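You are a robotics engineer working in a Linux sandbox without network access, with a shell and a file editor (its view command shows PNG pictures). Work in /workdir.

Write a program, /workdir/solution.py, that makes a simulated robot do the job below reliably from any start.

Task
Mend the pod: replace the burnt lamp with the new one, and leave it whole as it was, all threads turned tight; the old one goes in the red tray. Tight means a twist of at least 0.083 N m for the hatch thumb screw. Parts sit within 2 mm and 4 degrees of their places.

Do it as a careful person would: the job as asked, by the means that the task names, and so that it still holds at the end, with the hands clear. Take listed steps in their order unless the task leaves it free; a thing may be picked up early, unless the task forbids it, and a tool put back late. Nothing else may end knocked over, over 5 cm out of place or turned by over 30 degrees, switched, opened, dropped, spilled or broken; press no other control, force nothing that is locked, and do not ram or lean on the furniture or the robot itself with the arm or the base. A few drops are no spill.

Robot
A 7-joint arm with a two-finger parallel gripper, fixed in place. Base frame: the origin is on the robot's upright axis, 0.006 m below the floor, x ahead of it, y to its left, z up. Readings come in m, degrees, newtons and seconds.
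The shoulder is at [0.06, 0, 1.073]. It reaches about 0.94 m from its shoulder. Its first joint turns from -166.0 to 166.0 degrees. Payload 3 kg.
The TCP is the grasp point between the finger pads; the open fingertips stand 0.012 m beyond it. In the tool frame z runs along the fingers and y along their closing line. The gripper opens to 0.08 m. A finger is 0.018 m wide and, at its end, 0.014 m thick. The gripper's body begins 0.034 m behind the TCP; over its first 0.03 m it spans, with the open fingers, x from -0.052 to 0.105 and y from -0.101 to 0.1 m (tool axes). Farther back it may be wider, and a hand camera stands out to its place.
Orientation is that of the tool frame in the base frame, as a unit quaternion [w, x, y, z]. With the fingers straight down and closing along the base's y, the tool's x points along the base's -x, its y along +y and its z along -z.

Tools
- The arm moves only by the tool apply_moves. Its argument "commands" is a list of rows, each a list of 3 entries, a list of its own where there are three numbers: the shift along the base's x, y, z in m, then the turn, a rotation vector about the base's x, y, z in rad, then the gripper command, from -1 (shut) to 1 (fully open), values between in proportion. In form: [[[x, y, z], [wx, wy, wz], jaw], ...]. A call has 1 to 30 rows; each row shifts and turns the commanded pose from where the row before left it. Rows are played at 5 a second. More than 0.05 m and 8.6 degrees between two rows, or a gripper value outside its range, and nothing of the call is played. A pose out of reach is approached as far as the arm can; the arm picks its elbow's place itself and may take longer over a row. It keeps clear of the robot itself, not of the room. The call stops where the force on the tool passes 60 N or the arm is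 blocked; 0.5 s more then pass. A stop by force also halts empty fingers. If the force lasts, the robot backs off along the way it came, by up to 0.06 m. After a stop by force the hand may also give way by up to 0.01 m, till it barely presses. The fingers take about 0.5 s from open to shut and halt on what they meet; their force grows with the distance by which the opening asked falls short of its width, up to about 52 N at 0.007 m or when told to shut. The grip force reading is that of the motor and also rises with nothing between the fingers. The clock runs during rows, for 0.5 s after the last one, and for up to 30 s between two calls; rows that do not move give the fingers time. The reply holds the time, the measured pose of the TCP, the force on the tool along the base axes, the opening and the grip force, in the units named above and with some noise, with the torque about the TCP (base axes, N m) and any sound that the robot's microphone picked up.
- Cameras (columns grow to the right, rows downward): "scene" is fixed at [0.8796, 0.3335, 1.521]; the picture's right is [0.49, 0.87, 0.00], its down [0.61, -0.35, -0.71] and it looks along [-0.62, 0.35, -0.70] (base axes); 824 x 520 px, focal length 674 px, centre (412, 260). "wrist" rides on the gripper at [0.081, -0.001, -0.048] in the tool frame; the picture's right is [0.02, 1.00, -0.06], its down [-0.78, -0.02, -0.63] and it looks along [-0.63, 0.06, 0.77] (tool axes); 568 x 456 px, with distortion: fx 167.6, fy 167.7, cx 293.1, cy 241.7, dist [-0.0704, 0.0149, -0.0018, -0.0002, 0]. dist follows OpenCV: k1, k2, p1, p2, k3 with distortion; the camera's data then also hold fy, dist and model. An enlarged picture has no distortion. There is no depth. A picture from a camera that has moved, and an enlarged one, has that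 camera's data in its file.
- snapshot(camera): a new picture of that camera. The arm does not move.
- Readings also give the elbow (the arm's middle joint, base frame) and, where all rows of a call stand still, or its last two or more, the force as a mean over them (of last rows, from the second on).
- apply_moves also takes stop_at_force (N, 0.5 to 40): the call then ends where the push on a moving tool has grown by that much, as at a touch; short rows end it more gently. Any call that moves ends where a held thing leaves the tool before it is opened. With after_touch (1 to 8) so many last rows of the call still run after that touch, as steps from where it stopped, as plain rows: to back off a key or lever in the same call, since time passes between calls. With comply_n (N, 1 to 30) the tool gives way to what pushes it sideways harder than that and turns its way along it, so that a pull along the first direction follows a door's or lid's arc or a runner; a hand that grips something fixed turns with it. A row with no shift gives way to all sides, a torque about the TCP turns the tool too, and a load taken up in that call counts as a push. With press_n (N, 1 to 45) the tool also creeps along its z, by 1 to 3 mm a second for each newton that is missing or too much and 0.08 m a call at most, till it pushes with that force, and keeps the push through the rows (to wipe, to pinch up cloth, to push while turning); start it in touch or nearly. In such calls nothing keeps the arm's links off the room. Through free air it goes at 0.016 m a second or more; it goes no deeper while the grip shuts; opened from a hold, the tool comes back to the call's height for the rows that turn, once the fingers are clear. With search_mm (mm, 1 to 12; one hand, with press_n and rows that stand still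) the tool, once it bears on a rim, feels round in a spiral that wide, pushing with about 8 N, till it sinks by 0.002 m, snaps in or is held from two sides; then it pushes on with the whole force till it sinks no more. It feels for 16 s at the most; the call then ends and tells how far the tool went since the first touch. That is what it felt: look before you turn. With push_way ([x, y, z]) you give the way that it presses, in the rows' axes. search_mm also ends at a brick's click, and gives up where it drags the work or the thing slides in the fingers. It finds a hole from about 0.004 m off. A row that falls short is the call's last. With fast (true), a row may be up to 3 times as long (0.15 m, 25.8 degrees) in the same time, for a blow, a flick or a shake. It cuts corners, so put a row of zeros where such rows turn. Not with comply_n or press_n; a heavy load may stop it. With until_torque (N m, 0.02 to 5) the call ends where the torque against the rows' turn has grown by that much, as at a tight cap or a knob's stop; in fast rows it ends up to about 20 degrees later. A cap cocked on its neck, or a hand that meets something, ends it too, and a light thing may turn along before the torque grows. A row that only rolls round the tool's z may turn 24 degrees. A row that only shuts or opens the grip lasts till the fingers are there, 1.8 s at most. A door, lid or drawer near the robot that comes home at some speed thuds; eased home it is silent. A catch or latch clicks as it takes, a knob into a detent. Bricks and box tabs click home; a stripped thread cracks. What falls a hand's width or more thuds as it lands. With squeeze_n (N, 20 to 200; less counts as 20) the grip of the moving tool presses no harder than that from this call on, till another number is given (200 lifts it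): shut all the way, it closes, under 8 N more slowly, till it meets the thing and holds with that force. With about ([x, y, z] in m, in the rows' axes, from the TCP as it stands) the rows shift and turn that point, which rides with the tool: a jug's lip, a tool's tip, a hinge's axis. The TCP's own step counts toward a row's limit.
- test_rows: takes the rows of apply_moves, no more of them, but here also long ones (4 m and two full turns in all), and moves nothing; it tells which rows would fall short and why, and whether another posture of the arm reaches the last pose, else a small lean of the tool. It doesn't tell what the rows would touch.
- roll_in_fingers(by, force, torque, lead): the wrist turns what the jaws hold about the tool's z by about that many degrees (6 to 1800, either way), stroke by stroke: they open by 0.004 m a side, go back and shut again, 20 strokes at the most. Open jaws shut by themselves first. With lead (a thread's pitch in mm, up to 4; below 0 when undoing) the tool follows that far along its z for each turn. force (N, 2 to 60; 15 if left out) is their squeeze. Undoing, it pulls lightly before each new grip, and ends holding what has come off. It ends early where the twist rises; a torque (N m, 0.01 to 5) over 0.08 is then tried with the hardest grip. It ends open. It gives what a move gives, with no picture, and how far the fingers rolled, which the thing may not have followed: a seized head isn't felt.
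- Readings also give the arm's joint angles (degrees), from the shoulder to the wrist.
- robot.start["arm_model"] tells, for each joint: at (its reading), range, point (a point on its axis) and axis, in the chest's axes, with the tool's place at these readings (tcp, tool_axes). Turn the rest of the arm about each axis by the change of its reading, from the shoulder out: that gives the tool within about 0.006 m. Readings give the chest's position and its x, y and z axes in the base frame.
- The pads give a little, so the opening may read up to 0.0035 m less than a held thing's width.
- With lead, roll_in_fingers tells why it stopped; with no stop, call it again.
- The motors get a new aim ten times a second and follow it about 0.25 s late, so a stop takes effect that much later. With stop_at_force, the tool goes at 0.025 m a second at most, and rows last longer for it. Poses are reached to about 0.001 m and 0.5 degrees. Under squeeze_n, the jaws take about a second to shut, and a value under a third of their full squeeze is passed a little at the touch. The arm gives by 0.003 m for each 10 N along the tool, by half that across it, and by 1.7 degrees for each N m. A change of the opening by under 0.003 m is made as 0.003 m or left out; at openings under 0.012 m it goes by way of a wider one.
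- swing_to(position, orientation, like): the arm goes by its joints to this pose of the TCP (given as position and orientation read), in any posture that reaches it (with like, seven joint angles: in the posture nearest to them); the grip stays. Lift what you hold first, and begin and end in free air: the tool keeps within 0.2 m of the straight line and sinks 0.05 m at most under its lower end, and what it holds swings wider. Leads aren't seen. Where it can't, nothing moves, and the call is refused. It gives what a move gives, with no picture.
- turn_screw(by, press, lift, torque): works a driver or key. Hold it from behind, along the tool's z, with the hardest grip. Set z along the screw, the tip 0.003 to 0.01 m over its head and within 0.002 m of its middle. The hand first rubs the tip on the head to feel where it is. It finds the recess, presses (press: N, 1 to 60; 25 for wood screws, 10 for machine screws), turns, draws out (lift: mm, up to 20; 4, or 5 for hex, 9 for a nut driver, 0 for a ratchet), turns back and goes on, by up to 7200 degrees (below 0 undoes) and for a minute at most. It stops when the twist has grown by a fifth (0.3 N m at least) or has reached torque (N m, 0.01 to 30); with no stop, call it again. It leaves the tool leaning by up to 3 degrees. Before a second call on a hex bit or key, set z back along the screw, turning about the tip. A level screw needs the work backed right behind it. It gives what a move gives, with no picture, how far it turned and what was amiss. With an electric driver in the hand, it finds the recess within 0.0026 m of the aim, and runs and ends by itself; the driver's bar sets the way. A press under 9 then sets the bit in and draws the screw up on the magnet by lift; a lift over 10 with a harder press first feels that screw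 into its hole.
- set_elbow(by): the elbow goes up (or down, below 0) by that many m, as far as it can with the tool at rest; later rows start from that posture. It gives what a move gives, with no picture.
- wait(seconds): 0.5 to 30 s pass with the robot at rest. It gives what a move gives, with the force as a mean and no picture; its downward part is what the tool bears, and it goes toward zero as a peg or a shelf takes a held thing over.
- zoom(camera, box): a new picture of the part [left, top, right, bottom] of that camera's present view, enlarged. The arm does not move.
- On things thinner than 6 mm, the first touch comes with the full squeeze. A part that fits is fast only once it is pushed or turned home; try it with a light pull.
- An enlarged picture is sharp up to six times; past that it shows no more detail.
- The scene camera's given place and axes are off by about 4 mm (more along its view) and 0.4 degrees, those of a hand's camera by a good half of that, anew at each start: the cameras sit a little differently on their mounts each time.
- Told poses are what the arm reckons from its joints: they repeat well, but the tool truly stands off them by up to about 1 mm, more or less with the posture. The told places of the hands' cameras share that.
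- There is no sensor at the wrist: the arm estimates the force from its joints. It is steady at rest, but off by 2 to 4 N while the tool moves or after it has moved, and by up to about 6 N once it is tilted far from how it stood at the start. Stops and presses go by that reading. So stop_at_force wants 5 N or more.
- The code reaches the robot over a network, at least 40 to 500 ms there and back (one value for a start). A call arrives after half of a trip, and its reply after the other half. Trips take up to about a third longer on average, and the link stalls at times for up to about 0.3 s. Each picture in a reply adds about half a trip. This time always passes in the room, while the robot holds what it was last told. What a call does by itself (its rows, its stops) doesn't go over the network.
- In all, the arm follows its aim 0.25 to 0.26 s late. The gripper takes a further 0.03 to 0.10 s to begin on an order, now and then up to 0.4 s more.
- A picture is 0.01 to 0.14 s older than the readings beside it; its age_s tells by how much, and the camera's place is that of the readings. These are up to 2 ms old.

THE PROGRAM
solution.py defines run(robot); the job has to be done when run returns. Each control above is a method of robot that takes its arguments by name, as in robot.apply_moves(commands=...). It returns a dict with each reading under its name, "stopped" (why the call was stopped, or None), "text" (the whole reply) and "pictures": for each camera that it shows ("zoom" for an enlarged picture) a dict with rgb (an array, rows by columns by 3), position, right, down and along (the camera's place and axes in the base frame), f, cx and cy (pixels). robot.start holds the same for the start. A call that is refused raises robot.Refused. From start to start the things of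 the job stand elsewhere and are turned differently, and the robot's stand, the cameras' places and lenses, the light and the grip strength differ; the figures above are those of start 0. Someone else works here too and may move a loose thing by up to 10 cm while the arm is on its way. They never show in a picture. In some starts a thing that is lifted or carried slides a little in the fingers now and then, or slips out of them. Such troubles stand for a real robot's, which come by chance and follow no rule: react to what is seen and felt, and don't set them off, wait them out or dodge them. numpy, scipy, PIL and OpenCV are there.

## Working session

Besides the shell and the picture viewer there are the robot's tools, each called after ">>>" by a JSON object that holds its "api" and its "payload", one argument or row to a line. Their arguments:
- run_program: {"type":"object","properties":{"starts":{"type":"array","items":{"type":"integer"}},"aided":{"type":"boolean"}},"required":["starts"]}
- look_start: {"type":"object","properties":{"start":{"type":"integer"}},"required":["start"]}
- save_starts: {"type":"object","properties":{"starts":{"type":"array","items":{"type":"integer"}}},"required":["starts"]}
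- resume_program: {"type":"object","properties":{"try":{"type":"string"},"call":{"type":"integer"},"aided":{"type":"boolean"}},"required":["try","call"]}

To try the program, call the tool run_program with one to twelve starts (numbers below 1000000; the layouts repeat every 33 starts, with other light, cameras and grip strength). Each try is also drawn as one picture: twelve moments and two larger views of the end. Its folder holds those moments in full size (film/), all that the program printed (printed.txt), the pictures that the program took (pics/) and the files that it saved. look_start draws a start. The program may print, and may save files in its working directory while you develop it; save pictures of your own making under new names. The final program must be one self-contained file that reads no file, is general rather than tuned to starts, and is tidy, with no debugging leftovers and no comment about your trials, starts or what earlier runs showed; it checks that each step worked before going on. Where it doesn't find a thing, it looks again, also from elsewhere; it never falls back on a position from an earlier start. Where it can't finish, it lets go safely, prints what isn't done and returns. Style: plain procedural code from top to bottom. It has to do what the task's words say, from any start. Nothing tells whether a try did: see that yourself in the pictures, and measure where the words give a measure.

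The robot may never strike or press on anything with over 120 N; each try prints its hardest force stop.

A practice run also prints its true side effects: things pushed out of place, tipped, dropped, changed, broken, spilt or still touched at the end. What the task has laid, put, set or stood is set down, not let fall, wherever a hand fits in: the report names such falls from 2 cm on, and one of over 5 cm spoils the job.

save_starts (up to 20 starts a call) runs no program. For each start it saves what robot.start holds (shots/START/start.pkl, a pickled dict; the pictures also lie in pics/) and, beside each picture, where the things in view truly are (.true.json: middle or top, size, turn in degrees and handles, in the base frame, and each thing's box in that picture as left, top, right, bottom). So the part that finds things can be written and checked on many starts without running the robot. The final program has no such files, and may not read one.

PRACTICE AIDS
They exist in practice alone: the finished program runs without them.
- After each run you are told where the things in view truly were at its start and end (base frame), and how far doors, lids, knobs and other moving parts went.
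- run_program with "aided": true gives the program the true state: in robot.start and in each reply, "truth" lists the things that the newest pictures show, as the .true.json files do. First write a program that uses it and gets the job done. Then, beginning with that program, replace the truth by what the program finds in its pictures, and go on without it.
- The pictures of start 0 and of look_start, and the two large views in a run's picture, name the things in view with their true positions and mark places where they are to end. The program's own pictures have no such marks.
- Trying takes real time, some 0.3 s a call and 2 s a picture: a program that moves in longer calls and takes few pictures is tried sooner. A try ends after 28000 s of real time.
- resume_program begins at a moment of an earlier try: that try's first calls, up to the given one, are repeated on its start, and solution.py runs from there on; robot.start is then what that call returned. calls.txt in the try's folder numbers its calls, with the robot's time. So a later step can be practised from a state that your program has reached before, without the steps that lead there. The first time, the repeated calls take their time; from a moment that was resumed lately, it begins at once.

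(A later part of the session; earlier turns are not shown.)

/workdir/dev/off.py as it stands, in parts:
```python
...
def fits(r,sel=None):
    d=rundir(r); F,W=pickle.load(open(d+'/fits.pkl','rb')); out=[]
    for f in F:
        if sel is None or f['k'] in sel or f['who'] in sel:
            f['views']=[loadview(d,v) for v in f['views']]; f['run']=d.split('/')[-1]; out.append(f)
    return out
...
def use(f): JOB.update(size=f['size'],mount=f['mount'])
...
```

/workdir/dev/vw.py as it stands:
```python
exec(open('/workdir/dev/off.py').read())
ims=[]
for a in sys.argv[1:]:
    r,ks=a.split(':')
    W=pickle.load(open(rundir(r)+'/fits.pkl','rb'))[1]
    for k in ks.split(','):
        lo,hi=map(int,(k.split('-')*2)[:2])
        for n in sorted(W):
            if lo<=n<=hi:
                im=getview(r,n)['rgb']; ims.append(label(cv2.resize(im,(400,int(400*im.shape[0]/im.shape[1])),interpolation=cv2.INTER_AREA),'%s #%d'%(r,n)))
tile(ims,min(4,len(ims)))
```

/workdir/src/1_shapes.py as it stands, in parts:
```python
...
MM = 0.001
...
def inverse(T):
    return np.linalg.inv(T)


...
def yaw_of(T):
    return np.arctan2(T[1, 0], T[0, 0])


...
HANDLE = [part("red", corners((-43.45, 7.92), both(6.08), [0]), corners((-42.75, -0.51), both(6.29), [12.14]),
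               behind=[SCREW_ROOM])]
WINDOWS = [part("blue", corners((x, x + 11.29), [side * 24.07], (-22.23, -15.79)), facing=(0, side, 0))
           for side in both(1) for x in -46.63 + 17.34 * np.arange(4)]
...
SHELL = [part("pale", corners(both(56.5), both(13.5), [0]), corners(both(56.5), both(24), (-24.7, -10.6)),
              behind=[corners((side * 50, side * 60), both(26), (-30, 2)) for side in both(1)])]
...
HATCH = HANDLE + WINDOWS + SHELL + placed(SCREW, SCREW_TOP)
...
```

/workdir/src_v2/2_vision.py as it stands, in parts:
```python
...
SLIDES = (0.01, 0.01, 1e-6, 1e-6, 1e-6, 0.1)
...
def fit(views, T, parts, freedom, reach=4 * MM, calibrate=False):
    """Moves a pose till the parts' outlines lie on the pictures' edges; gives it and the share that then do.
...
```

>>> {"api": "run_program", "payload": {
  "starts": [18,24,25,26,27,28,29,31,32,48,81,114],
  "aided": true
}}

```text
start 18: the program ran to its end; ended at 381 s after 128 calls; force stops 0; side effects: none; picture: runs/025_start18/film.png
truly, at the start (base frame, m): pod hatch middle [0.297, 0.733, 0.808], turned -8.0 degrees; new lamp middle [0.508, 0.676, 0.746], turned 169.0 degrees; hatch thumb screw middle [0.335, 0.727, 0.816], turned -126.0 degrees; red tray top [0.044, 0.741, 0.744], turned -103.0 degrees
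truly, at the end (base frame, m): pod hatch middle [0.288, 0.714, 0.812], turned -7.0 degrees; new lamp middle [0.508, 0.677, 0.746], turned 169.0 degrees; hatch thumb screw middle [0.327, 0.704, 0.813], turned -20.0 degrees; burnt lamp middle [0.281, 0.734, 0.798], turned -9.0 degrees; red tray top [0.045, 0.741, 0.744], turned -103.0 degrees; engine pod middle [0.291, 0.732, 0.777], turned -9.0 degrees; engine pod board middle [0.274, 0.708, 0.742], turned 4.0 degrees; red tray middle [0.045, 0.741, 0.748], turned -103.0 degrees; engine pod leaflet middle [0.246, 1.01, 0.863], turned -15.0 degrees
Not done: take the hatch off; put the burnt lamp in the red tray; fit the new lamp; put the hatch back; tighten the thumb screw
calls 128 sim 381 cpu 12

start 24: the program ran to its end; ended at 768 s after 302 calls; force stops 0; side effects: none; picture: runs/025_start24/film.png
truly, at the start (base frame, m): pod hatch middle [0.621, 0.403, 0.814], turned -28.0 degrees; new lamp middle [0.753, 0.15, 0.756], turned 19.0 degrees; hatch thumb screw middle [0.653, 0.386, 0.821], turned -28.0 degrees; red tray top [0.45, 0.546, 0.753], turned 168.0 degrees
truly, at the end (base frame, m): pod hatch middle [0.624, 0.403, 0.814], turned -30.0 degrees; hatch thumb screw middle [0.655, 0.385, 0.821], turned 39.0 degrees; burnt lamp middle [0.456, 0.549, 0.759], turned -10.0 degrees; red tray top [0.453, 0.549, 0.753], turned 169.0 degrees; engine pod middle [0.62, 0.405, 0.785], turned -30.0 degrees; engine pod board middle [0.611, 0.374, 0.752], turned -40.0 degrees; engine pod leaflet middle [0.833, 0.569, 0.874], turned -56.0 degrees; red tray middle [0.453, 0.549, 0.757], turned 169.0 degrees
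The pod is mended.
calls 302 sim 768 cpu 14

start 25: the program ran to its end; ended at 686 s after 285 calls; force stops 0; side effects: none; picture: runs/025_start25/film.png
truly, at the start (base frame, m): pod hatch middle [0.318, 0.674, 0.82], turned -6.0 degrees; new lamp middle [0.56, 0.522, 0.749], turned -175.0 degrees; hatch thumb screw middle [0.356, 0.67, 0.828], turned -172.0 degrees; red tray top [0.099, 0.678, 0.756], turned -13.0 degrees; engine pod middle [0.313, 0.674, 0.789], turned -6.0 degrees; engine pod board middle [0.328, 0.649, 0.755], turned -2.0 degrees; red tray middle [0.099, 0.678, 0.76], turned -13.0 degrees
truly, at the end (base frame, m): pod hatch middle [0.319, 0.673, 0.82], turned -7.0 degrees; hatch thumb screw middle [0.356, 0.669, 0.827], turned 97.0 degrees; burnt lamp middle [0.093, 0.677, 0.763], turned -40.0 degrees; red tray top [0.097, 0.676, 0.756], turned -13.0 degrees; engine pod middle [0.314, 0.674, 0.789], turned -7.0 degrees; engine pod board middle [0.328, 0.649, 0.755], turned -2.0 degrees; red tray middle [0.097, 0.676, 0.76], turned -13.0 degrees; engine pod leaflet middle [0.3, 0.978, 0.875], turned -10.0 degrees
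The pod is mended.
calls 285 sim 686 cpu 14

start 26: the program ran to its end; ended at 911 s after 311 calls; force stops 0; side effects: none; picture: runs/025_start26/film.png
truly, at the start (base frame, m): pod hatch middle [0.238, 0.643, 0.823], turned 8.0 degrees; new lamp middle [0.449, 0.54, 0.762], turned 166.0 degrees; hatch thumb screw middle [0.276, 0.649, 0.83], turned 140.0 degrees; red tray top [-0.02, 0.685, 0.76], turned -99.0 degrees; engine pod middle [0.234, 0.642, 0.793], turned 8.0 degrees; engine pod board middle [0.221, 0.64, 0.759], turned -2.0 degrees
truly, at the end (base frame, m): pod hatch middle [0.24, 0.644, 0.823], turned 7.0 degrees; hatch thumb screw middle [0.278, 0.648, 0.829], turned 73.0 degrees; burnt lamp middle [-0.02, 0.688, 0.767], turned -60.0 degrees; red tray top [-0.019, 0.687, 0.76], turned -99.0 degrees; engine pod middle [0.236, 0.643, 0.793], turned 7.0 degrees; engine pod board middle [0.222, 0.643, 0.759], turned -2.0 degrees; engine pod leaflet middle [0.155, 0.94, 0.879], turned -7.0 degrees; red tray middle [-0.019, 0.687, 0.765], turned -99.0 degrees
The pod is mended.
calls 311 sim 911 cpu 14

start 27: the program ran to its end; ended at 859 s after 320 calls; force stops 0; side effects: none; picture: runs/025_start27/film.png
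truly, at the start (base frame, m): pod hatch middle [0.216, 0.688, 0.816], turned 12.0 degrees; new lamp middle [0.396, 0.757, 0.756], turned -165.0 degrees; hatch thumb screw middle [0.253, 0.696, 0.823], turned 12.0 degrees; red tray top [-0.003, 0.738, 0.754], turned 139.0 degrees; engine pod middle [0.212, 0.688, 0.786], turned 12.0 degrees; engine pod board middle [0.207, 0.689, 0.752], turned -3.0 degrees; red tray middle [-0.003, 0.738, 0.757], turned 139.0 degrees
truly, at the end (base frame, m): pod hatch middle [0.218, 0.689, 0.816], turned 11.0 degrees; hatch thumb screw middle [0.254, 0.696, 0.823], turned 60.0 degrees; burnt lamp middle [-0.004, 0.738, 0.76], turned 10.0 degrees; red tray top [-0.003, 0.738, 0.754], turned 139.0 degrees; engine pod middle [0.213, 0.688, 0.786], turned 11.0 degrees; engine pod board middle [0.207, 0.689, 0.752], turned -3.0 degrees; engine pod leaflet middle [0.291, 0.958, 0.873], turned -16.0 degrees; red tray middle [-0.003, 0.738, 0.757], turned 139.0 degrees
The pod is mended.
calls 320 sim 859 cpu 18

start 28: the program ran to its end; ended at 761 s after 297 calls; force stops 0; side effects: none; picture: runs/025_start28/film.png
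truly, at the start (base frame, m): pod hatch middle [0.357, 0.702, 0.815], turned 9.0 degrees; new lamp middle [0.611, 0.587, 0.756], turned -179.0 degrees; hatch thumb screw middle [0.393, 0.708, 0.821], turned 9.0 degrees; red tray top [0.098, 0.741, 0.753], turned 176.0 degrees
truly, at the end (base frame, m): pod hatch middle [0.358, 0.701, 0.815], turned 7.0 degrees; hatch thumb screw middle [0.394, 0.705, 0.821], turned 140.0 degrees; burnt lamp middle [0.098, 0.742, 0.759], turned 10.0 degrees; red tray top [0.098, 0.742, 0.753], turned 176.0 degrees; engine pod middle [0.354, 0.7, 0.785], turned 7.0 degrees; engine pod board middle [0.349, 0.67, 0.752], turned -6.0 degrees; engine pod leaflet middle [0.371, 0.952, 0.873], turned -16.0 degrees; red tray middle [0.098, 0.742, 0.757], turned 176.0 degrees
The pod is mended.
calls 297 sim 761 cpu 14

start 29: the program ran to its end; ended at 738 s after 293 calls; force stops 0; side effects: none; picture: runs/025_start29/film.png
truly, at the start (base frame, m): pod hatch middle [0.317, 0.747, 0.808], turned -13.0 degrees; new lamp middle [0.557, 0.582, 0.738], turned -123.0 degrees; hatch thumb screw middle [0.353, 0.739, 0.815], turned -1.0 degrees; red tray top [0.118, 0.771, 0.744], turned -125.0 degrees
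truly, at the end (base frame, m): pod hatch middle [0.317, 0.749, 0.808], turned -13.0 degrees; hatch thumb screw middle [0.353, 0.74, 0.814], turned 62.0 degrees; burnt lamp middle [0.118, 0.772, 0.75], turned -40.0 degrees; red tray top [0.118, 0.772, 0.744], turned -125.0 degrees; engine pod middle [0.312, 0.749, 0.777], turned -13.0 degrees; engine pod board middle [0.34, 0.727, 0.743], turned 1.0 degrees; engine pod leaflet middle [0.394, 1.001, 0.864], turned -5.0 degrees; red tray middle [0.118, 0.772, 0.748], turned -125.0 degrees
The pod is mended.
calls 293 sim 738 cpu 15

start 31: the program ran to its end; ended at 874 s after 319 calls; force stops 0; side effects: none; picture: runs/025_start31/film.png
truly, at the start (base frame, m): pod hatch middle [0.228, 0.664, 0.816], turned -2.0 degrees; new lamp middle [0.379, 0.591, 0.757], turned 36.0 degrees; hatch thumb screw middle [0.265, 0.663, 0.824], turned -13.0 degrees; red tray top [-0.014, 0.692, 0.754], turned -157.0 degrees; engine pod middle [0.224, 0.665, 0.786], turned -2.0 degrees; engine pod board middle [0.238, 0.659, 0.753], turned 4.0 degrees
truly, at the end (base frame, m): pod hatch middle [0.23, 0.664, 0.816], turned -3.0 degrees; hatch thumb screw middle [0.266, 0.662, 0.822], turned 2.0 degrees; burnt lamp middle [-0.014, 0.694, 0.761], turned 30.0 degrees; red tray top [-0.014, 0.694, 0.754], turned -157.0 degrees; engine pod middle [0.225, 0.664, 0.786], turned -3.0 degrees; engine pod board middle [0.238, 0.66, 0.753], turned 4.0 degrees; red tray middle [-0.014, 0.694, 0.758], turned -157.0 degrees; engine pod leaflet middle [0.102, 0.97, 0.874], turned 11.0 degrees
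The pod is mended.
calls 319 sim 874 cpu 18

start 32: the program ran to its end; ended at 817 s after 309 calls; force stops 0; side effects: none; picture: runs/025_start32/film.png
truly, at the start (base frame, m): pod hatch middle [0.25, 0.728, 0.82], turned -6.0 degrees; new lamp middle [0.465, 0.667, 0.758], turned -140.0 degrees; hatch thumb screw middle [0.288, 0.724, 0.826], turned -6.0 degrees; red tray top [-0.01, 0.739, 0.756], turned -170.0 degrees; engine pod middle [0.245, 0.728, 0.789], turned -6.0 degrees
truly, at the end (base frame, m): pod hatch middle [0.252, 0.728, 0.82], turned -6.0 degrees; hatch thumb screw middle [0.29, 0.724, 0.826], turned 42.0 degrees; burnt lamp middle [-0.011, 0.739, 0.762], turned -30.0 degrees; red tray top [-0.01, 0.74, 0.756], turned -170.0 degrees; engine pod middle [0.247, 0.728, 0.789], turned -6.0 degrees; engine pod board middle [0.244, 0.735, 0.754], turned 6.0 degrees; engine pod leaflet middle [0.118, 1.013, 0.875], turned 18.0 degrees; red tray middle [-0.01, 0.74, 0.76], turned -170.0 degrees
The pod is mended.
calls 309 sim 817 cpu 15

start 48: the program ran to its end; ended at 881 s after 339 calls; force stops 0; side effects: none; picture: runs/025_start48/film.png
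truly, at the start (base frame, m): pod hatch middle [0.765, 0.363, 0.812], turned -55.0 degrees; new lamp middle [0.888, 0.12, 0.751], turned -10.0 degrees; hatch thumb screw middle [0.786, 0.332, 0.818], turned -55.0 degrees; red tray top [0.622, 0.536, 0.749], turned -14.0 degrees; red tray middle [0.622, 0.536, 0.752], turned -14.0 degrees
truly, at the end (base frame, m): pod hatch middle [0.765, 0.36, 0.812], turned -58.0 degrees; hatch thumb screw middle [0.784, 0.327, 0.818], turned 20.0 degrees; burnt lamp middle [0.624, 0.537, 0.755], turned 0.0 degrees; red tray top [0.623, 0.537, 0.749], turned -14.0 degrees; engine pod middle [0.762, 0.363, 0.781], turned -58.0 degrees; engine pod board middle [0.753, 0.364, 0.747], turned -42.0 degrees; red tray middle [0.623, 0.537, 0.752], turned -14.0 degrees; engine pod leaflet middle [1.045, 0.525, 0.868], turned -60.0 degrees
The pod is mended.
calls 339 sim 881 cpu 17

start 81: the program ran to its end; ended at 893 s after 336 calls; force stops 0; side effects: none; picture: runs/025_start81/film.png
truly, at the start (base frame, m): pod hatch middle [0.765, 0.363, 0.812], turned -55.0 degrees; new lamp middle [0.888, 0.12, 0.751], turned -10.0 degrees; hatch thumb screw middle [0.786, 0.332, 0.818], turned -55.0 degrees; red tray top [0.622, 0.536, 0.749], turned -14.0 degrees
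truly, at the end (base frame, m): pod hatch middle [0.764, 0.359, 0.812], turned -59.0 degrees; hatch thumb screw middle [0.783, 0.327, 0.818], turned 23.0 degrees; burnt lamp middle [0.622, 0.537, 0.755], turned 0.0 degrees; red tray top [0.623, 0.537, 0.749], turned -14.0 degrees; engine pod middle [0.761, 0.363, 0.781], turned -59.0 degrees; engine pod board middle [0.753, 0.364, 0.747], turned -42.0 degrees; red tray middle [0.623, 0.537, 0.752], turned -14.0 degrees; engine pod leaflet middle [1.045, 0.525, 0.868], turned -60.0 degrees
The pod is mended.
calls 336 sim 893 cpu 16

start 114: the program ran to its end; ended at 903 s after 334 calls; force stops 0; side effects: none; picture: runs/025_start114/film.png
truly, at the start (base frame, m): pod hatch middle [0.765, 0.363, 0.812], turned -55.0 degrees; new lamp middle [0.888, 0.12, 0.751], turned -10.0 degrees; hatch thumb screw middle [0.786, 0.332, 0.818], turned -55.0 degrees; red tray top [0.622, 0.536, 0.749], turned -14.0 degrees
truly, at the end (base frame, m): pod hatch middle [0.767, 0.361, 0.812], turned -57.0 degrees; hatch thumb screw middle [0.787, 0.33, 0.818], turned 27.0 degrees; burnt lamp middle [0.624, 0.537, 0.755], turned 0.0 degrees; red tray top [0.623, 0.537, 0.749], turned -14.0 degrees; engine pod middle [0.764, 0.365, 0.781], turned -57.0 degrees; engine pod board middle [0.754, 0.364, 0.747], turned -42.0 degrees; red tray middle [0.623, 0.537, 0.752], turned -14.0 degrees; engine pod leaflet middle [1.045, 0.525, 0.868], turned -60.0 degrees
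The pod is mended.
calls 334 sim 903 cpu 17
```

```bash
cd /workdir; cat /tmp/t41.txt; python dev/ev.py '025*' | sed 's/The pod is mended. . //'; python dev/tw.py '025*'; dev/lg 025_start18 '> take_hatch_off' NEVER 'TRUE (red|engine pod (b|l)|new)' | head -90
```

```text
324 8 1
('022_start15', array([230.,  56.]), 123, None, -106)
('022_start15', array([339.,   2.]), 96, None, -104)
('022_start15', array([327.,  10.]), 12, None, -105)
('022_start15', array([278.,  61.]), 161, None, -129)
('022_start15', array([224.,  30.]), 1, None, -80)
('023_start5', array([ 70., -63.]), 117, None, 83)
('024_start18', array([138.,  10.]), 25, np.float64(-0.7515630048833544), -16)
('024_start18', array([169.,  30.]), 17, None, -45)
('024_start18', array([170.,  56.]), 138, None, -69)

real	2m59.231s
user	3m56.448s
sys	0m0.369s
025_start18 twF 
    SLIP #91 take_hatch_off pod[-14.7 -59.6 54.4|-0.1 -0.0 -0.1]
    #96 measure_hatch=None #102 measure_hatch=None #108 measure_hatch=None #114 measure_hatch=None #120 measure_hatch=None #126 measure_hatch=None #126 find_hatch=None #126 take_hatch_off=False | lift_hatch1 | Not done: take the hatch off; put the burnt lamp in the red tray; fit the new lamp; put the hatch back; tighten the thumb screw / calls 128 sim 381 cpu 12
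025_start24 twF pop snap low[-6.6 -0.4 14.0] h5.0 h2.7 h0.4 twT h0.2 |  | calls 302 sim 768 cpu 14
025_start25 twF pop snap low[-7.8 -0.4 13.5] h4.4 h2.1 h0.4 twT h0.2 |  | calls 285 sim 686 cpu 14
025_start26 twF pop snap low[-7.8 0.1 14.6] h5.6 h3.3 h0.6 h0.3 twT h0.3 |  | calls 311 sim 911 cpu 14
025_start27 twF pop snap low[-7.0 0.1 14.3] h4.5 h1.9 h0.2 twT h0.3 | pick_lamp2 find_lamp4 | calls 320 sim 859 cpu 18
025_start28 twF #105 see_tray=False #107 see_tray=False #109 see_tray=False pop snap low[-7.8 0.3 14.5] h4.3 h1.7 h0.3 twT h0.0 |  | calls 297 sim 761 cpu 14
025_start29 twF pop snap low[-7.3 0.1 14.7] h4.7 h2.4 h0.3 h0.3 twF h0.3 |  | calls 293 sim 738 cpu 15
025_start31 twF #55 touch(reach_screw) pop snap low[-8.0 0.3 14.6] h5.2 h3.0 h0.5 h0.3 twT h0.3 | pick_lamp2 find_lamp4 | calls 319 sim 874 cpu 18
025_start32 twF pop snap low[-7.7 -0.3 14.8] h5.3 h3.0 h0.5 h0.4 twT h0.3 |  | calls 309 sim 817 cpu 15
025_start48 twF pop #186 pick_lamp=None snap low[-7.8 0.1 13.8] h4.9 h2.5 h0.3 h0.3 twT h0.3 | pick_lamp3 find_lamp5 | calls 339 sim 881 cpu 17
025_start81 twF pop snap low[-7.6 0.7 13.7] h5.1 h2.6 h0.3 h0.2 twT h0.3 | pick_lamp2 find_lamp4 | calls 336 sim 893 cpu 16
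025_start114 twF pop snap low[-7.0 0.1 14.8] h5.1 h2.6 h0.4 h0.2 twT h0.2 | pick_lamp2 find_lamp4 | calls 334 sim 903 cpu 17
025_start18 undo stops 0 
025_start24 undo stops 0 | R0 6 16* 19 21* 22* 24 | R24
025_start25 undo stops 1 | R0 14 18* 24 25* 27 28* | R28
025_start26 undo stops 1 | R0 14 23 24* 24* 25* 26* | R26
025_start27 undo stops 0 | R0 15 30 32* 34* 35* 36* | R35
025_start28 undo stops 0 | R0 5* 13* 21* 22* 22* 21* | R21
025_start29 undo stops 0 | R0 2 8* 10 12 13 16 | R16
025_start31 undo stops 0 | R0 14 25 26* 27* 28* 28* | R28
025_start32 undo stops 0 | R0 14 29 33* 34* 35* 36* | R35
025_start48 undo stops 1 | R0 14 18* 21 23* 26 27 | R27
025_start81 undo stops 0 | R0 1* 11 12* 14* 15* 16* | R16
025_start114 undo stops 0 | R0 8 9* 11 13* 14 15* | R15
 > take_hatch_off #66
 > free_spot #66
 #67 appl[30] t250 pod[1.9 18.9 190.6|-79.0 0.1 0.2] F [0.8 1.0 0.4] T [-0.02 -0.01 0.01] w25.5 
 #68 appl[1] t251 pod[1.9 18.9 190.5|-79.0 0.1 0.2] F [0.7 1.0 0.3] T [-0.02 -0.02 0.02] w25.5 
 < free_spot [278.9 649.5 739.8|-8.5]
 > see_pod #69
 #70 appl[15] t256 pod[-1.8 -0.4 45.6|0.4] F [-0.8 0.5 1.1] T [-0.11 -0.18 0.1] w25.5 
 fit44 follow_pod 0.75 [295.7 731.5 815.1|-8.9] d [-0.6 -0.4 -0.0|-0.4] 
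 fit45 follow_pod 0.75 [295.7 731.5 815.1|-8.9] d [-0.6 -0.4 -0.0|-0.4] 
 < see_pod True
 > find_hatch #71
 > measure_hatch #71
 #72 appl[11] t259 pod[-22.0 22.2 50.8|-48.6 0.3 -0.2] F [1.1 0.8 -0.2] T [-0.08 0.04 0.01] w25.5 
 #74 appl[19] t264 pod[-17.0 -26.9 50.9|61.1 0.1 -0.1] F [1.2 1.1 -0.7] T [-0.03 0.13 0.09] w25.5 
 fit46 measure_hatch 1.00 [295.8 731.7 814.8|-8.9] d [0.1 0.1 -0.3|0.1] 
 fit47 measure_hatch 1.00 [295.8 731.7 814.8|-8.9] d [0.1 0.1 -8.3|0.1] 
 fit48 measure_hatch 1.00 [295.8 731.7 814.8|-8.9] d [0.1 0.1 -16.3|0.1] 
 fit49 measure_hatch 1.00 [295.8 731.7 814.8|-8.9 -0.1 0.4] d [0.1 0.2 -0.3|0.0 -0.1 0.4] 
 fit50 measure_hatch 1.00 [295.8 731.7 814.8|-8.9 -0.1 0.4] d [0.1 0.2 -8.3|0.0 -0.1 0.4] 
 fit51 measure_hatch 1.00 [295.8 731.7 814.8|-8.9 -0.1 0.4] d [0.1 0.2 -16.3|0.0 -0.1 0.4] 
 < measure_hatch [295.8 731.7 814.8|-8.9]
 < find_hatch [295.8 731.7 814.8|-8.9]
 > lift_hatch #75
 #76 appl[13] t268 pod[-1.9 -0.4 41.1|0.3 0.0 0.3] F [-0.7 0.7 0.1] T [-0.06 -0.16 0.08] w25.5 
 fit52 lift_hatch 0.58 [292.4 731.9 814.8|-9.3] d [-3.4 -0.3 0.0|-0.4] 
 > grip #77
 #78 appl[2] t270 pod[-1.9 -0.5 41.1|0.3 0.0 0.3] F [-0.8 0.7 -0.1] T [-0.06 -0.17 0.07] w25.5 
 #79 appl[3] t271 pod[-13.4 -1.5 30.1|-0.1 0.3 -0.1] F [1.2 0.2 -1.0] T [0.02 0.14 -0.02] w25.5 
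 #80 appl[3] t272 pod[-13.1 -0.5 29.8|-0.3 -0.1 -0.1] F [-0.8 1.0 -0.4] T [-0.03 0.03 0.07] w25.5 
 #81 appl[3] t274 pod[-12.1 -0.9 29.8|-0.3 -0.1 -0.1] F [-0.3 1.5 -0.5] T [-0.09 0.07 0.02] w25.5 
 #82 appl[3] t275 pod[-11.4 0.2 29.8|-0.3 -0.1 -0.1] F [-1.2 1.2 -0.7] T [-0.09 -0.07 0.04] w25.5 
 #83 appl[3] t276 pod[-11.7 0.5 29.5|-0.3 0.2 0.2] F [-0.3 0.8 -0.2] T [0.03 0.02 0.04] w25.5 
 #84 appl[11 6] t280 pod[-11.5 -0.2 14.2|-0.3 0.2 0.2] F [-0.5 1.1 0.9] T [-0.08 -0.17 0.1] w25.5 
 #85 appl[2 20] t282 pod[-12.3 -0.1 13.8|-0.7 -0.1 -0.1] F [0.3 -0.2 0.1] T [0.04 -0.05 0.07] w12.2 
 #86 appl[2 200] t283 pod[-12.3 -0.1 13.8|-0.7 -0.1 -0.1] F [0.3 -0.3 0.0] T [0.05 -0.06 0.07] w11.9 
 < grip True
 #87 appl[10] t285 pod[-11.8 -0.1 25.0|-0.6 -0.1 -0.1] F [-0.5 0.0 -2.2] T [-0.03 -0.12 -0.06] w11.9 
 TRUE pod hatch [0.296 0.732 0.819] -9.0 0 [0.8 0.839]
 TRUE hatch thumb screw [0.334 0.725 0.826] -13.0 0 [0.814 0.838]
 #88 appl[7] t288 pod[-11.8 0.0 45.5|-0.7 -0.1 -0.1] F [0.7 0.7 -1.3] T [-0.1 -0.01 -0.12] w11.9 
 TRUE pod hatch [0.296 0.731 0.84] -9.0 0 [0.821 0.859]
 TRUE hatch thumb screw [0.334 0.725 0.846] -13.0 0 [0.834 0.858]
 > in_hand #88
 fit53 in_hand 0.75 [295.9 731.6 846.4|-9.2 -0.3 -0.0] d [3.0 0.2 -0.0|0.1 -0.3 -0.0] 
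 < in_hand [12.0 -0.3 14.2|-0.5 0.2 0.1]
 < lift_hatch [12.0 -0.3 14.2|-0.5 0.2 0.1]
 > nose_shift #89
 fit54 nose_shift 0.70 [295.8 730.9 815.1|-8.8] d [0.2 -0.6 0.0|0.1] 
 < nose_shift 0.0005
 #91 appl[10] t290 pod[-14.7 -59.6 54.4|-0.1 -0.0 -0.1] F [1.0 0.6 -0.2] T [-0.13 0.04 0.04] w0.0 ['stopped in row 4: the held thing left the tool; the commanded pose is ']
 TRUE pod hatch [0.288 0.714 0.812] -7.0 34 [0.775 0.849]
 TRUE hatch thumb screw [0.327 0.704 0.813] -20.0 47 [0.797 0.829]
 #92 appl[2] t292 pod[-14.9 -59.6 54.4|-0.1 -0.0 -0.2] F [0.9 0.7 -0.3] T [-0.14 0.03 0.04] w25.8 
 #93 appl[4] t293 pod[-14.7 -59.8 79.2|-0.1 -0.0 -0.2] F [-0.7 1.0 -0.2] T [-0.15 -0.02 -0.1] w25.8 
 > find_hatch #93
 > measure_hatch #93
 #94 appl[11] t296 pod[-22.0 -36.7 49.6|-49.6 -0.1 -0.1] F [0.0 -0.1 0.3] T [0.01 -0.07 0.19] w25.8 
 #96 appl[19] t301 pod[-17.7 -86.0 50.0|60.4 -0.0 -0.3] F [0.4 0.9 -1.0] T [-0.12 0.04 -0.02] w25.8 
 fit55 measure_hatch 0.00 [284.2 674.2 763.6|-10.6] d [0.2 1.0 -0.8|-2.0] 
 fit56 measure_hatch 0.00 [284.5 675.2 761.1|-10.0 1.7 1.2] d [0.4 2.1 -3.4|-1.4 1.7 1.2] 
 < measure_hatch None
 #98 appl[24] t307 pod[0.7 -40.6 188.9|-79.5] F [0.6 0.1 -1.1] T [0.02 -0.05 -0.07] w25.8 
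 < search ((0.6433 [294.8 724.6 764.5|-11.0]) (0.6429 [294.9 724.6 764.5|-10.7]))
 < search ((0.6873 [295.1 728.9 756.0|-10.1]) (0.6873 [295.0 729.2 756.0|-10.1]))
 > measure_hatch #99
 #100 appl[11] t311 pod[-20.1 18.8 48.6|-49.1 -0.1 -0.1] F [-0.5 0.9 -0.8] T [-0.1 -0.18 0.11] w25.8 
 #102 appl[19] t316 pod[-15.8 -30.5 49.8|61.0] F [1.7 1.5 0.0] T [-0.19 0.03 0.01] w25.8 
 TRUE burnt lamp [0.281 0.734 0.798] -9.0 0 [0.791 0.804]
 fit57 measure_hatch 0.07 [287.9 728.0 744.7|-13.4] d [-7.0 -2.2 -11.3|-3.3] 
 fit58 measure_hatch 0.14 [292.2 729.1 751.1|-8.8 -13.0 -8.4] d [-2.9 -0.3 -4.8|1.3 -13.0 -8.4] 
 < measure_hatch None
 #104 appl[26] t323 pod[208.5 -63.6 189.2|-95.0 0.1 -0.1] F [-1.2 0.7 -1.2] T [-0.17 -0.22 -0.03] w25.8 
 < search ((0.6306 [262.4 735.2 764.5|-14.6]) (0.6306 [262.5 735.1 764.5|-14.7]))
 < search ((0.8071 [251.3 743.3 756.0|-13.1]) (0.8071 [251.8 743.2 756.0|-13.0]))
 > measure_hatch #105
 #106 appl[17] t328 pod[-67.0 25.4 49.0|-45.7 -0.2 -0.2] F [-0.6 -0.4 1.3] T [0.01 -0.17 0.09] w25.8 
 #108 appl[19] t333 pod[-59.4 -23.7 48.9|64.4 0.1 -0.1] F [-0.2 0.9 -1.3] T [-0.14 -0.07 0.06] w25.8 
 fit59 measure_hatch 0.05 [251.6 742.6 755.9|-22.1] d [0.5 -0.6 -0.1|-9.0] 
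 fit60 measure_hatch 0.08 [249.0 747.6 768.5|-14.0 -7.5 14.7] d [-3.2 3.6 12.5|-0.9 -7.5 14.7] 
 < measure_hatch None
 #110 appl[25] t339 pod[1.8 -81.1 189.3|-80.3 0.2 0.0] F [-1.3 2.3 -0.3] T [-0.37 -0.1 -0.05] w25.8 
 < search ((0.5863 [296.7 734.9 764.5|-16.2]) (0.5839 [361.2 698.7 764.5|139.9]))
 < search ((0.7725 [296.7 738.1 756.0|-10.8]) (0.7724 [297.1 738.1 756.0|-10.9]))
 > measure_hatch #111
 #112 appl[12] t343 pod[-21.4 28.5 49.1|-49.0 -0.3 -0.1] F [0.1 0.7 0.3] T [-0.09 -0.12 0.03] w25.8 
 #114 appl[19] t348 pod[-16.4 -20.3 49.0|60.9 0.1 -0.1] F [0.1 1.0 -1.3] T [-0.11 0.03 -0.02] w25.8 
 fit61 measure_hatch 0.14 [300.0 745.7 761.2|-9.0] d [1.8 8.1 5.2|1.8] 
 fit62 measure_hatch 0.08 [298.5 735.5 763.4|-9.6 14.1 24.8] d [2.3 -2.3 7.4|1.3 14.1 24.8] 
 < measure_hatch None
 #116 appl[22] t354 pod[-204.0 -21.1 189.3|-64.0 0.1 -0.1] F [-1.2 -0.4 -0.1] T [0.08 -0.25 0.13] w25.8 
```

```bash
cd /workdir && grep -l "left the tool" runs/*/log.txt runs/*/printed.txt 2>/dev/null; for r in 018_start15 022_start15; do grep -B9 -A3 "left the tool" runs/$r/log.txt | sed 's/  */ /g' | grep -v "^ fit" | cut -c1-170; echo; done; python dev/vw.py 025_start18:95,97,99,101,103,113
```

```text
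runs/018_start15/log.txt
runs/022_start15/log.txt
runs/025_start18/log.txt
 #60 appl[3] t267 pod[-7.7 0.1 31.8|0.1 -0.1 -0.1] F [1.7, 0.6, -0.4] T [-0.09, 0.07, -0.02] w25.0 
 #61 appl[3] t268 pod[-8.6 -0.2 30.8|0.1 -0.1 -0.1] F [2.1, 0.3, -0.5] T [-0.2, 0.18, -0.09] w25.0 
 #62 appl[3] t269 pod[-7.6 0.0 30.7|0.1 -0.1 -0.1] F [2.0, 0.5, -0.8] T [-0.08, 0.28, -0.22] w25.0 
 #63 appl[3] t270 pod[-7.6 -0.1 30.8|0.1 0.1 0.4] F [1.0, 0.4, -0.8] T [-0.07, 0.13, -0.11] w25.0 
 #64 appl[9, 6] t273 pod[-7.9 -0.4 13.9|0.1 0.1 0.4] F [0.9, 0.1, -1.1] T [-0.13, 0.12, 0.0] w25.0 
 #65 appl[2, 20] t275 pod[-8.1 -0.1 14.3|0.1 0.0 0.0] F [1.1, 0.5, -0.6] T [-0.12, 0.14, -0.06] w12.0 
 TRUE pod hatch [0.764, 0.362, 0.812] -56.0 0 [0.793, 0.831]
 #66 appl[2, 200] t276 pod[-8.2 -0.2 14.3|0.1 0.0 0.0] F [1.1, 0.5, -0.5] T [-0.12, 0.14, -0.07] w11.5 
 < grip_hatch [8.2 -0.2 14.3|0.1 0.0 -0.0]
 #67 appl[10] t279 pod[-8.2 -0.8 26.1|0.1 0.0 0.0] F [1.1, 0.1, -1.8] T [-0.1, 0.16, -0.08] w0.0 ['stopped in row 10: the held thing left the tool; the commanded pose is'
 TRUE pod hatch [0.764, 0.362, 0.812] -57.0 0 [0.793, 0.831]
 TRUE hatch thumb screw [0.784, 0.331, 0.823] 63.0 0 [0.811, 0.835]
 #68 appl[7] t281 pod[-8.4 -0.7 46.2|0.1 0.0 0.0] F [1.1, -0.5, -2.5] T [-0.1, 0.03, -0.21] w0.0 

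 #283 appl[10, 6] t689 pod[-21.3 -84.4 -33.8|0.6 0.1 0.1] F [0.4, -1.4, -1.0] T [0.01, 0.07, -0.08] w26.2 
 #284 appl[2, 20] t691 pod[-21.6 -84.1 -33.8|0.6 0.0 -0.4] F [1.3, -0.4, -1.0] T [0.01, 0.19, -0.09] w12.0 
 TRUE pod hatch [0.687, 0.328, 0.764] -55.0 0 [0.745, 0.782]
 TRUE hatch thumb screw [0.709, 0.296, 0.77] 156.0 0 [0.758, 0.781]
 #285 appl[2, 200] t692 pod[-21.6 -84.1 -33.8|0.6 0.0 -0.4] F [1.2, -0.5, -1.2] T [0.0, 0.14, -0.09] w11.5 
 < grip True
 #286 appl[10] t695 pod[-21.7 -84.0 -22.3|0.6 0.0 -0.4] F [0.4, -0.4, -2.4] T [-0.01, 0.07, -0.09] w11.5 
 TRUE pod hatch [0.687, 0.328, 0.775] -55.0 0 [0.756, 0.794]
 TRUE hatch thumb screw [0.709, 0.297, 0.781] 156.0 0 [0.77, 0.793]
 #287 appl[7] t697 pod[-21.9 -83.8 -2.3|0.6 -0.0 -0.3] F [1.6, -0.3, -0.5] T [-0.08, 0.02, -0.22] w0.0 ['stopped in row 7: the held thing left the tool; the commanded pos
 TRUE pod hatch [0.684, 0.33, 0.764] -57.0 0 [0.745, 0.782]
 TRUE hatch thumb screw [0.705, 0.298, 0.77] 155.0 0 [0.758, 0.781]
 > in_hand #287
```

View /workdir/pics/c.png

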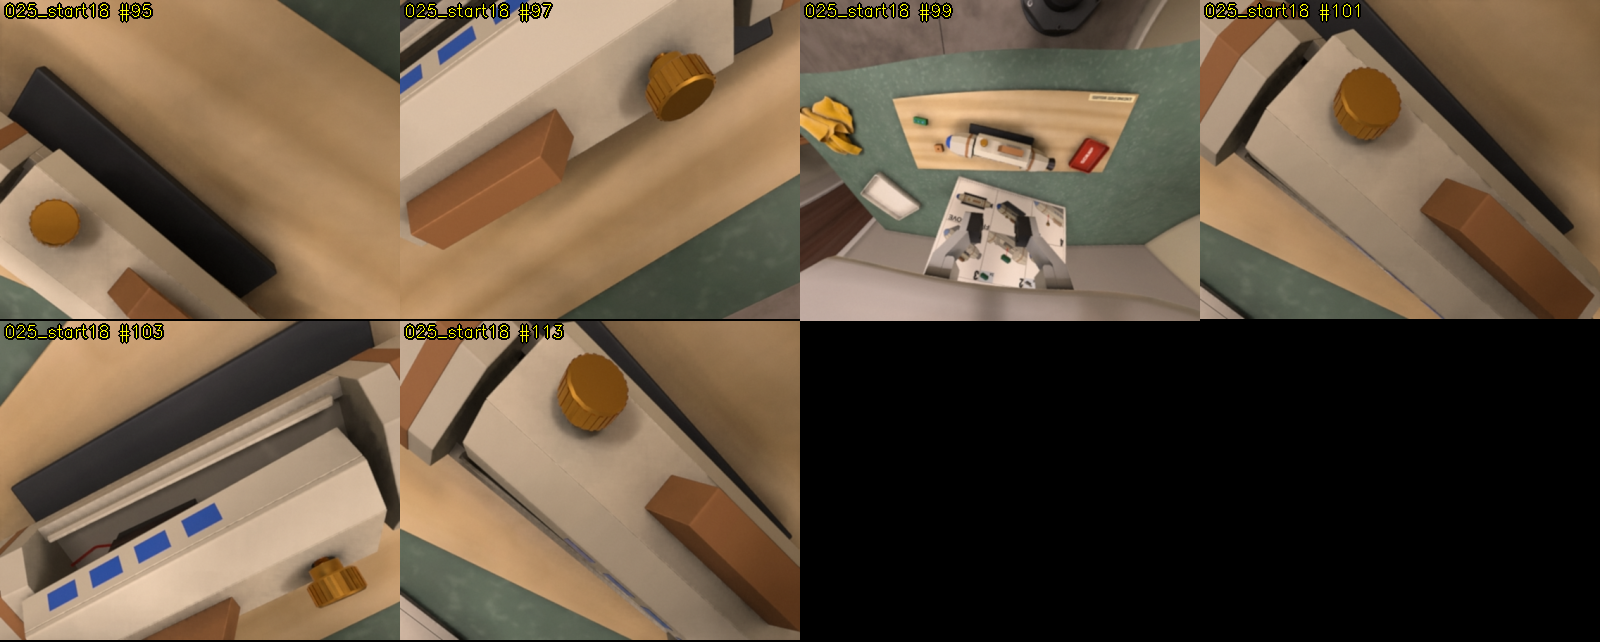

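```bash
cd /workdir && cat > dev/t43.py <<'E'
exec(open('/workdir/dev/off.py').read())
for d in sorted(glob.glob('runs/02[45]_*')):
    F=fits(d[5:],['lift_hatch']); s=''
    for f in F[:2]:
        use(f)
        for parts in (HATCH,HANDLE+WINDOWS,HANDLE+WINDOWS+SHELL):
            T,sh=fit(f['views'],f['T0'],parts,SLIDES); D=inverse(f['T0'])@T
            s+=' %.2f(%4.1f %4.1f %4.1f)'%(sh,D[0,3]/MM,D[1,3]/MM,np.degrees(yaw_of(D)))
        s+=' |'
    print(d[5:].ljust(12),s)
E
python dev/t43.py
```

```text
024_start11   0.68(-2.3  0.2 -0.3) 1.00(-0.1  0.2 -0.1) 1.00(-0.1  0.2 -0.1) | 0.97( 0.1  0.1 -0.1) 1.00( 0.1  0.2  0.1) 1.00( 0.1  0.2  0.1) |
024_start12   0.62(-2.7 -0.1 -0.5) 1.00(-0.2 -0.0 -0.0) 0.88(-0.2  0.0  0.0) | 0.92(-0.3  0.6 -0.1) 1.00(-0.3  0.5 -0.4) 1.00(-0.3  0.5 -0.3) |
024_start14   0.70(-2.5  0.1 -0.1) 1.00( 0.1  0.1 -0.0) 1.00( 0.1  0.1 -0.1) | 0.96( 0.1  0.1  0.0) 1.00( 0.1  0.1  0.0) 1.00( 0.1  0.1 -0.0) |
024_start16   0.69(-2.2  0.0 -0.2) 1.00(-0.1  0.0 -0.2) 0.99(-0.1  0.0 -0.2) | 0.94(-0.0 -0.0  0.1) 1.00( 0.1 -0.1 -0.1) 1.00( 0.1 -0.1 -0.1) |
024_start17   0.60(-3.1 -0.1 -0.3) 0.94(-0.2 -0.1 -0.2) 0.96(-0.2 -0.1 -0.2) | 0.94(-0.4 -0.1  0.0) 1.00(-0.4 -0.2 -0.3) 1.00(-0.4 -0.2 -0.3) |
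024_start18   0.57(-3.8 -0.1 -0.4) 0.96(-0.0 -0.0 -0.2) 0.96(-0.1 -0.0 -0.3) |
024_start19   0.62(-3.2 -0.2 -0.1) 1.00( 0.1 -0.1  0.1) 1.00( 0.1 -0.1 -0.1) | 0.94(-0.0  0.1 -0.0) 1.00(-0.1  0.2  0.1) 1.00(-0.1  0.2  0.1) |
024_start2    0.67(-3.0 -0.1 -0.3) 1.00(-0.2 -0.1 -0.2) 1.00(-0.2 -0.1 -0.2) | 0.98(-0.3  0.3 -0.0) 1.00(-0.2  0.3 -0.0) 1.00(-0.2  0.3 -0.0) |
024_start20   0.76(-1.8  0.2 -0.1) 1.00( 0.2  0.1 -0.1) 1.00( 0.2  0.2 -0.1) | 0.88(-0.1  0.0  0.0) 1.00( 0.5 -0.0 -0.2) 1.00( 0.5 -0.0 -0.1) |
024_start21   0.67(-3.0 -0.2  0.2) 1.00(-0.4 -0.3  0.1) 1.00(-0.4 -0.3  0.1) | 0.86(-0.3  0.1  0.1) 1.00(-0.4  0.0 -0.1) 1.00(-0.4  0.0 -0.1) |
024_start22   0.71(-2.7  0.0 -0.0) 1.00(-0.3  0.0 -0.0) 1.00(-0.3  0.0 -0.0) | 0.95(-0.4  0.1  0.0) 1.00(-0.6  0.1 -0.1) 1.00(-0.6  0.1 -0.1) |
024_start23   0.72(-2.6  0.0 -0.0) 1.00(-0.2  0.0  0.0) 1.00(-0.2  0.0 -0.0) | 0.96( 0.3  0.0 -0.1) 1.00( 0.4  0.0 -0.0) 1.00( 0.4  0.1  0.1) |
025_start114  0.70(-2.2 -0.1 -0.1) 1.00(-0.1 -0.1 -0.1) 1.00(-0.1 -0.1 -0.2) | 0.97( 0.0 -0.0 -0.0) 1.00(-0.1  0.0  0.1) 1.00(-0.1  0.0  0.1) |
025_start18   0.58(-3.4 -0.3 -0.4) 0.98(-0.4 -0.2 -0.1) 0.90(-0.4 -0.2 -0.2) |
025_start24   0.69(-2.6  0.2 -0.0) 1.00(-0.1  0.2  0.0) 1.00(-0.1  0.2 -0.1) | 0.98(-0.0  0.1 -0.1) 1.00( 0.1  0.1 -0.0) 1.00( 0.1  0.1  0.1) |
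025_start25   0.64(-2.9 -0.1 -0.0) 1.00(-0.1 -0.2 -0.2) 1.00(-0.1 -0.2 -0.1) | 0.94(-0.0 -0.2  0.0) 1.00(-0.1 -0.3 -0.2) 1.00(-0.1 -0.3 -0.2) |
025_start26   0.69(-2.9  0.2 -0.1) 1.00(-0.1  0.2  0.0) 1.00(-0.1  0.2  0.0) | 0.97( 0.2  0.1 -0.0) 1.00( 0.2  0.2 -0.1) 1.00( 0.2  0.2 -0.0) |
025_start27   0.59(-2.7 -0.0 -0.4) 0.86(-0.0  0.1 -0.1) 0.77(-0.0  0.1  0.0) | 0.96(-0.1  0.5 -0.0) 0.94( 0.1  0.6 -0.1) 1.00( 0.0  0.5 -0.1) |
025_start28   0.69(-1.8 -0.2 -0.1) 1.00( 0.2 -0.1  0.1) 1.00( 0.2 -0.1 -0.0) | 0.97( 0.1  0.2  0.1) 1.00(-0.1  0.2 -0.1) 1.00(-0.1  0.1 -0.1) |
025_start29   0.69(-3.0 -0.0 -0.3) 1.00(-0.4 -0.0 -0.2) 1.00(-0.4  0.0 -0.3) | 0.98(-0.0  0.2  0.0) 1.00( 0.1  0.2 -0.0) 1.00( 0.1  0.2 -0.0) |
025_start31   0.64(-3.3 -0.1  0.1) 0.96( 0.0 -0.1  0.2) 1.00( 0.0 -0.1  0.1) | 0.94(-0.4  0.1  0.1) 1.00(-0.3  0.1  0.1) 0.95(-0.3  0.1  0.1) |
025_start32   0.70(-2.6 -0.3 -0.2) 1.00( 0.1 -0.3 -0.1) 1.00( 0.1 -0.3 -0.1) | 0.98(-0.2 -0.1  0.0) 1.00(-0.2 -0.1 -0.1) 1.00(-0.2 -0.1 -0.1) |
025_start48   0.70(-2.6 -0.1 -0.2) 1.00( 0.1 -0.2 -0.1) 1.00( 0.1 -0.2 -0.2) | 0.87(-0.3 -0.1 -0.0) 1.00( 0.0 -0.1 -0.2) 1.00( 0.0 -0.1 -0.2) |
025_start81   0.69(-2.6 -0.1 -0.2) 1.00( 0.1 -0.0 -0.1) 1.00( 0.1 -0.1 -0.2) | 0.94(-0.2  0.2  0.0) 1.00(-0.1  0.3  0.2) 1.00(-0.1  0.3  0.2) |
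```

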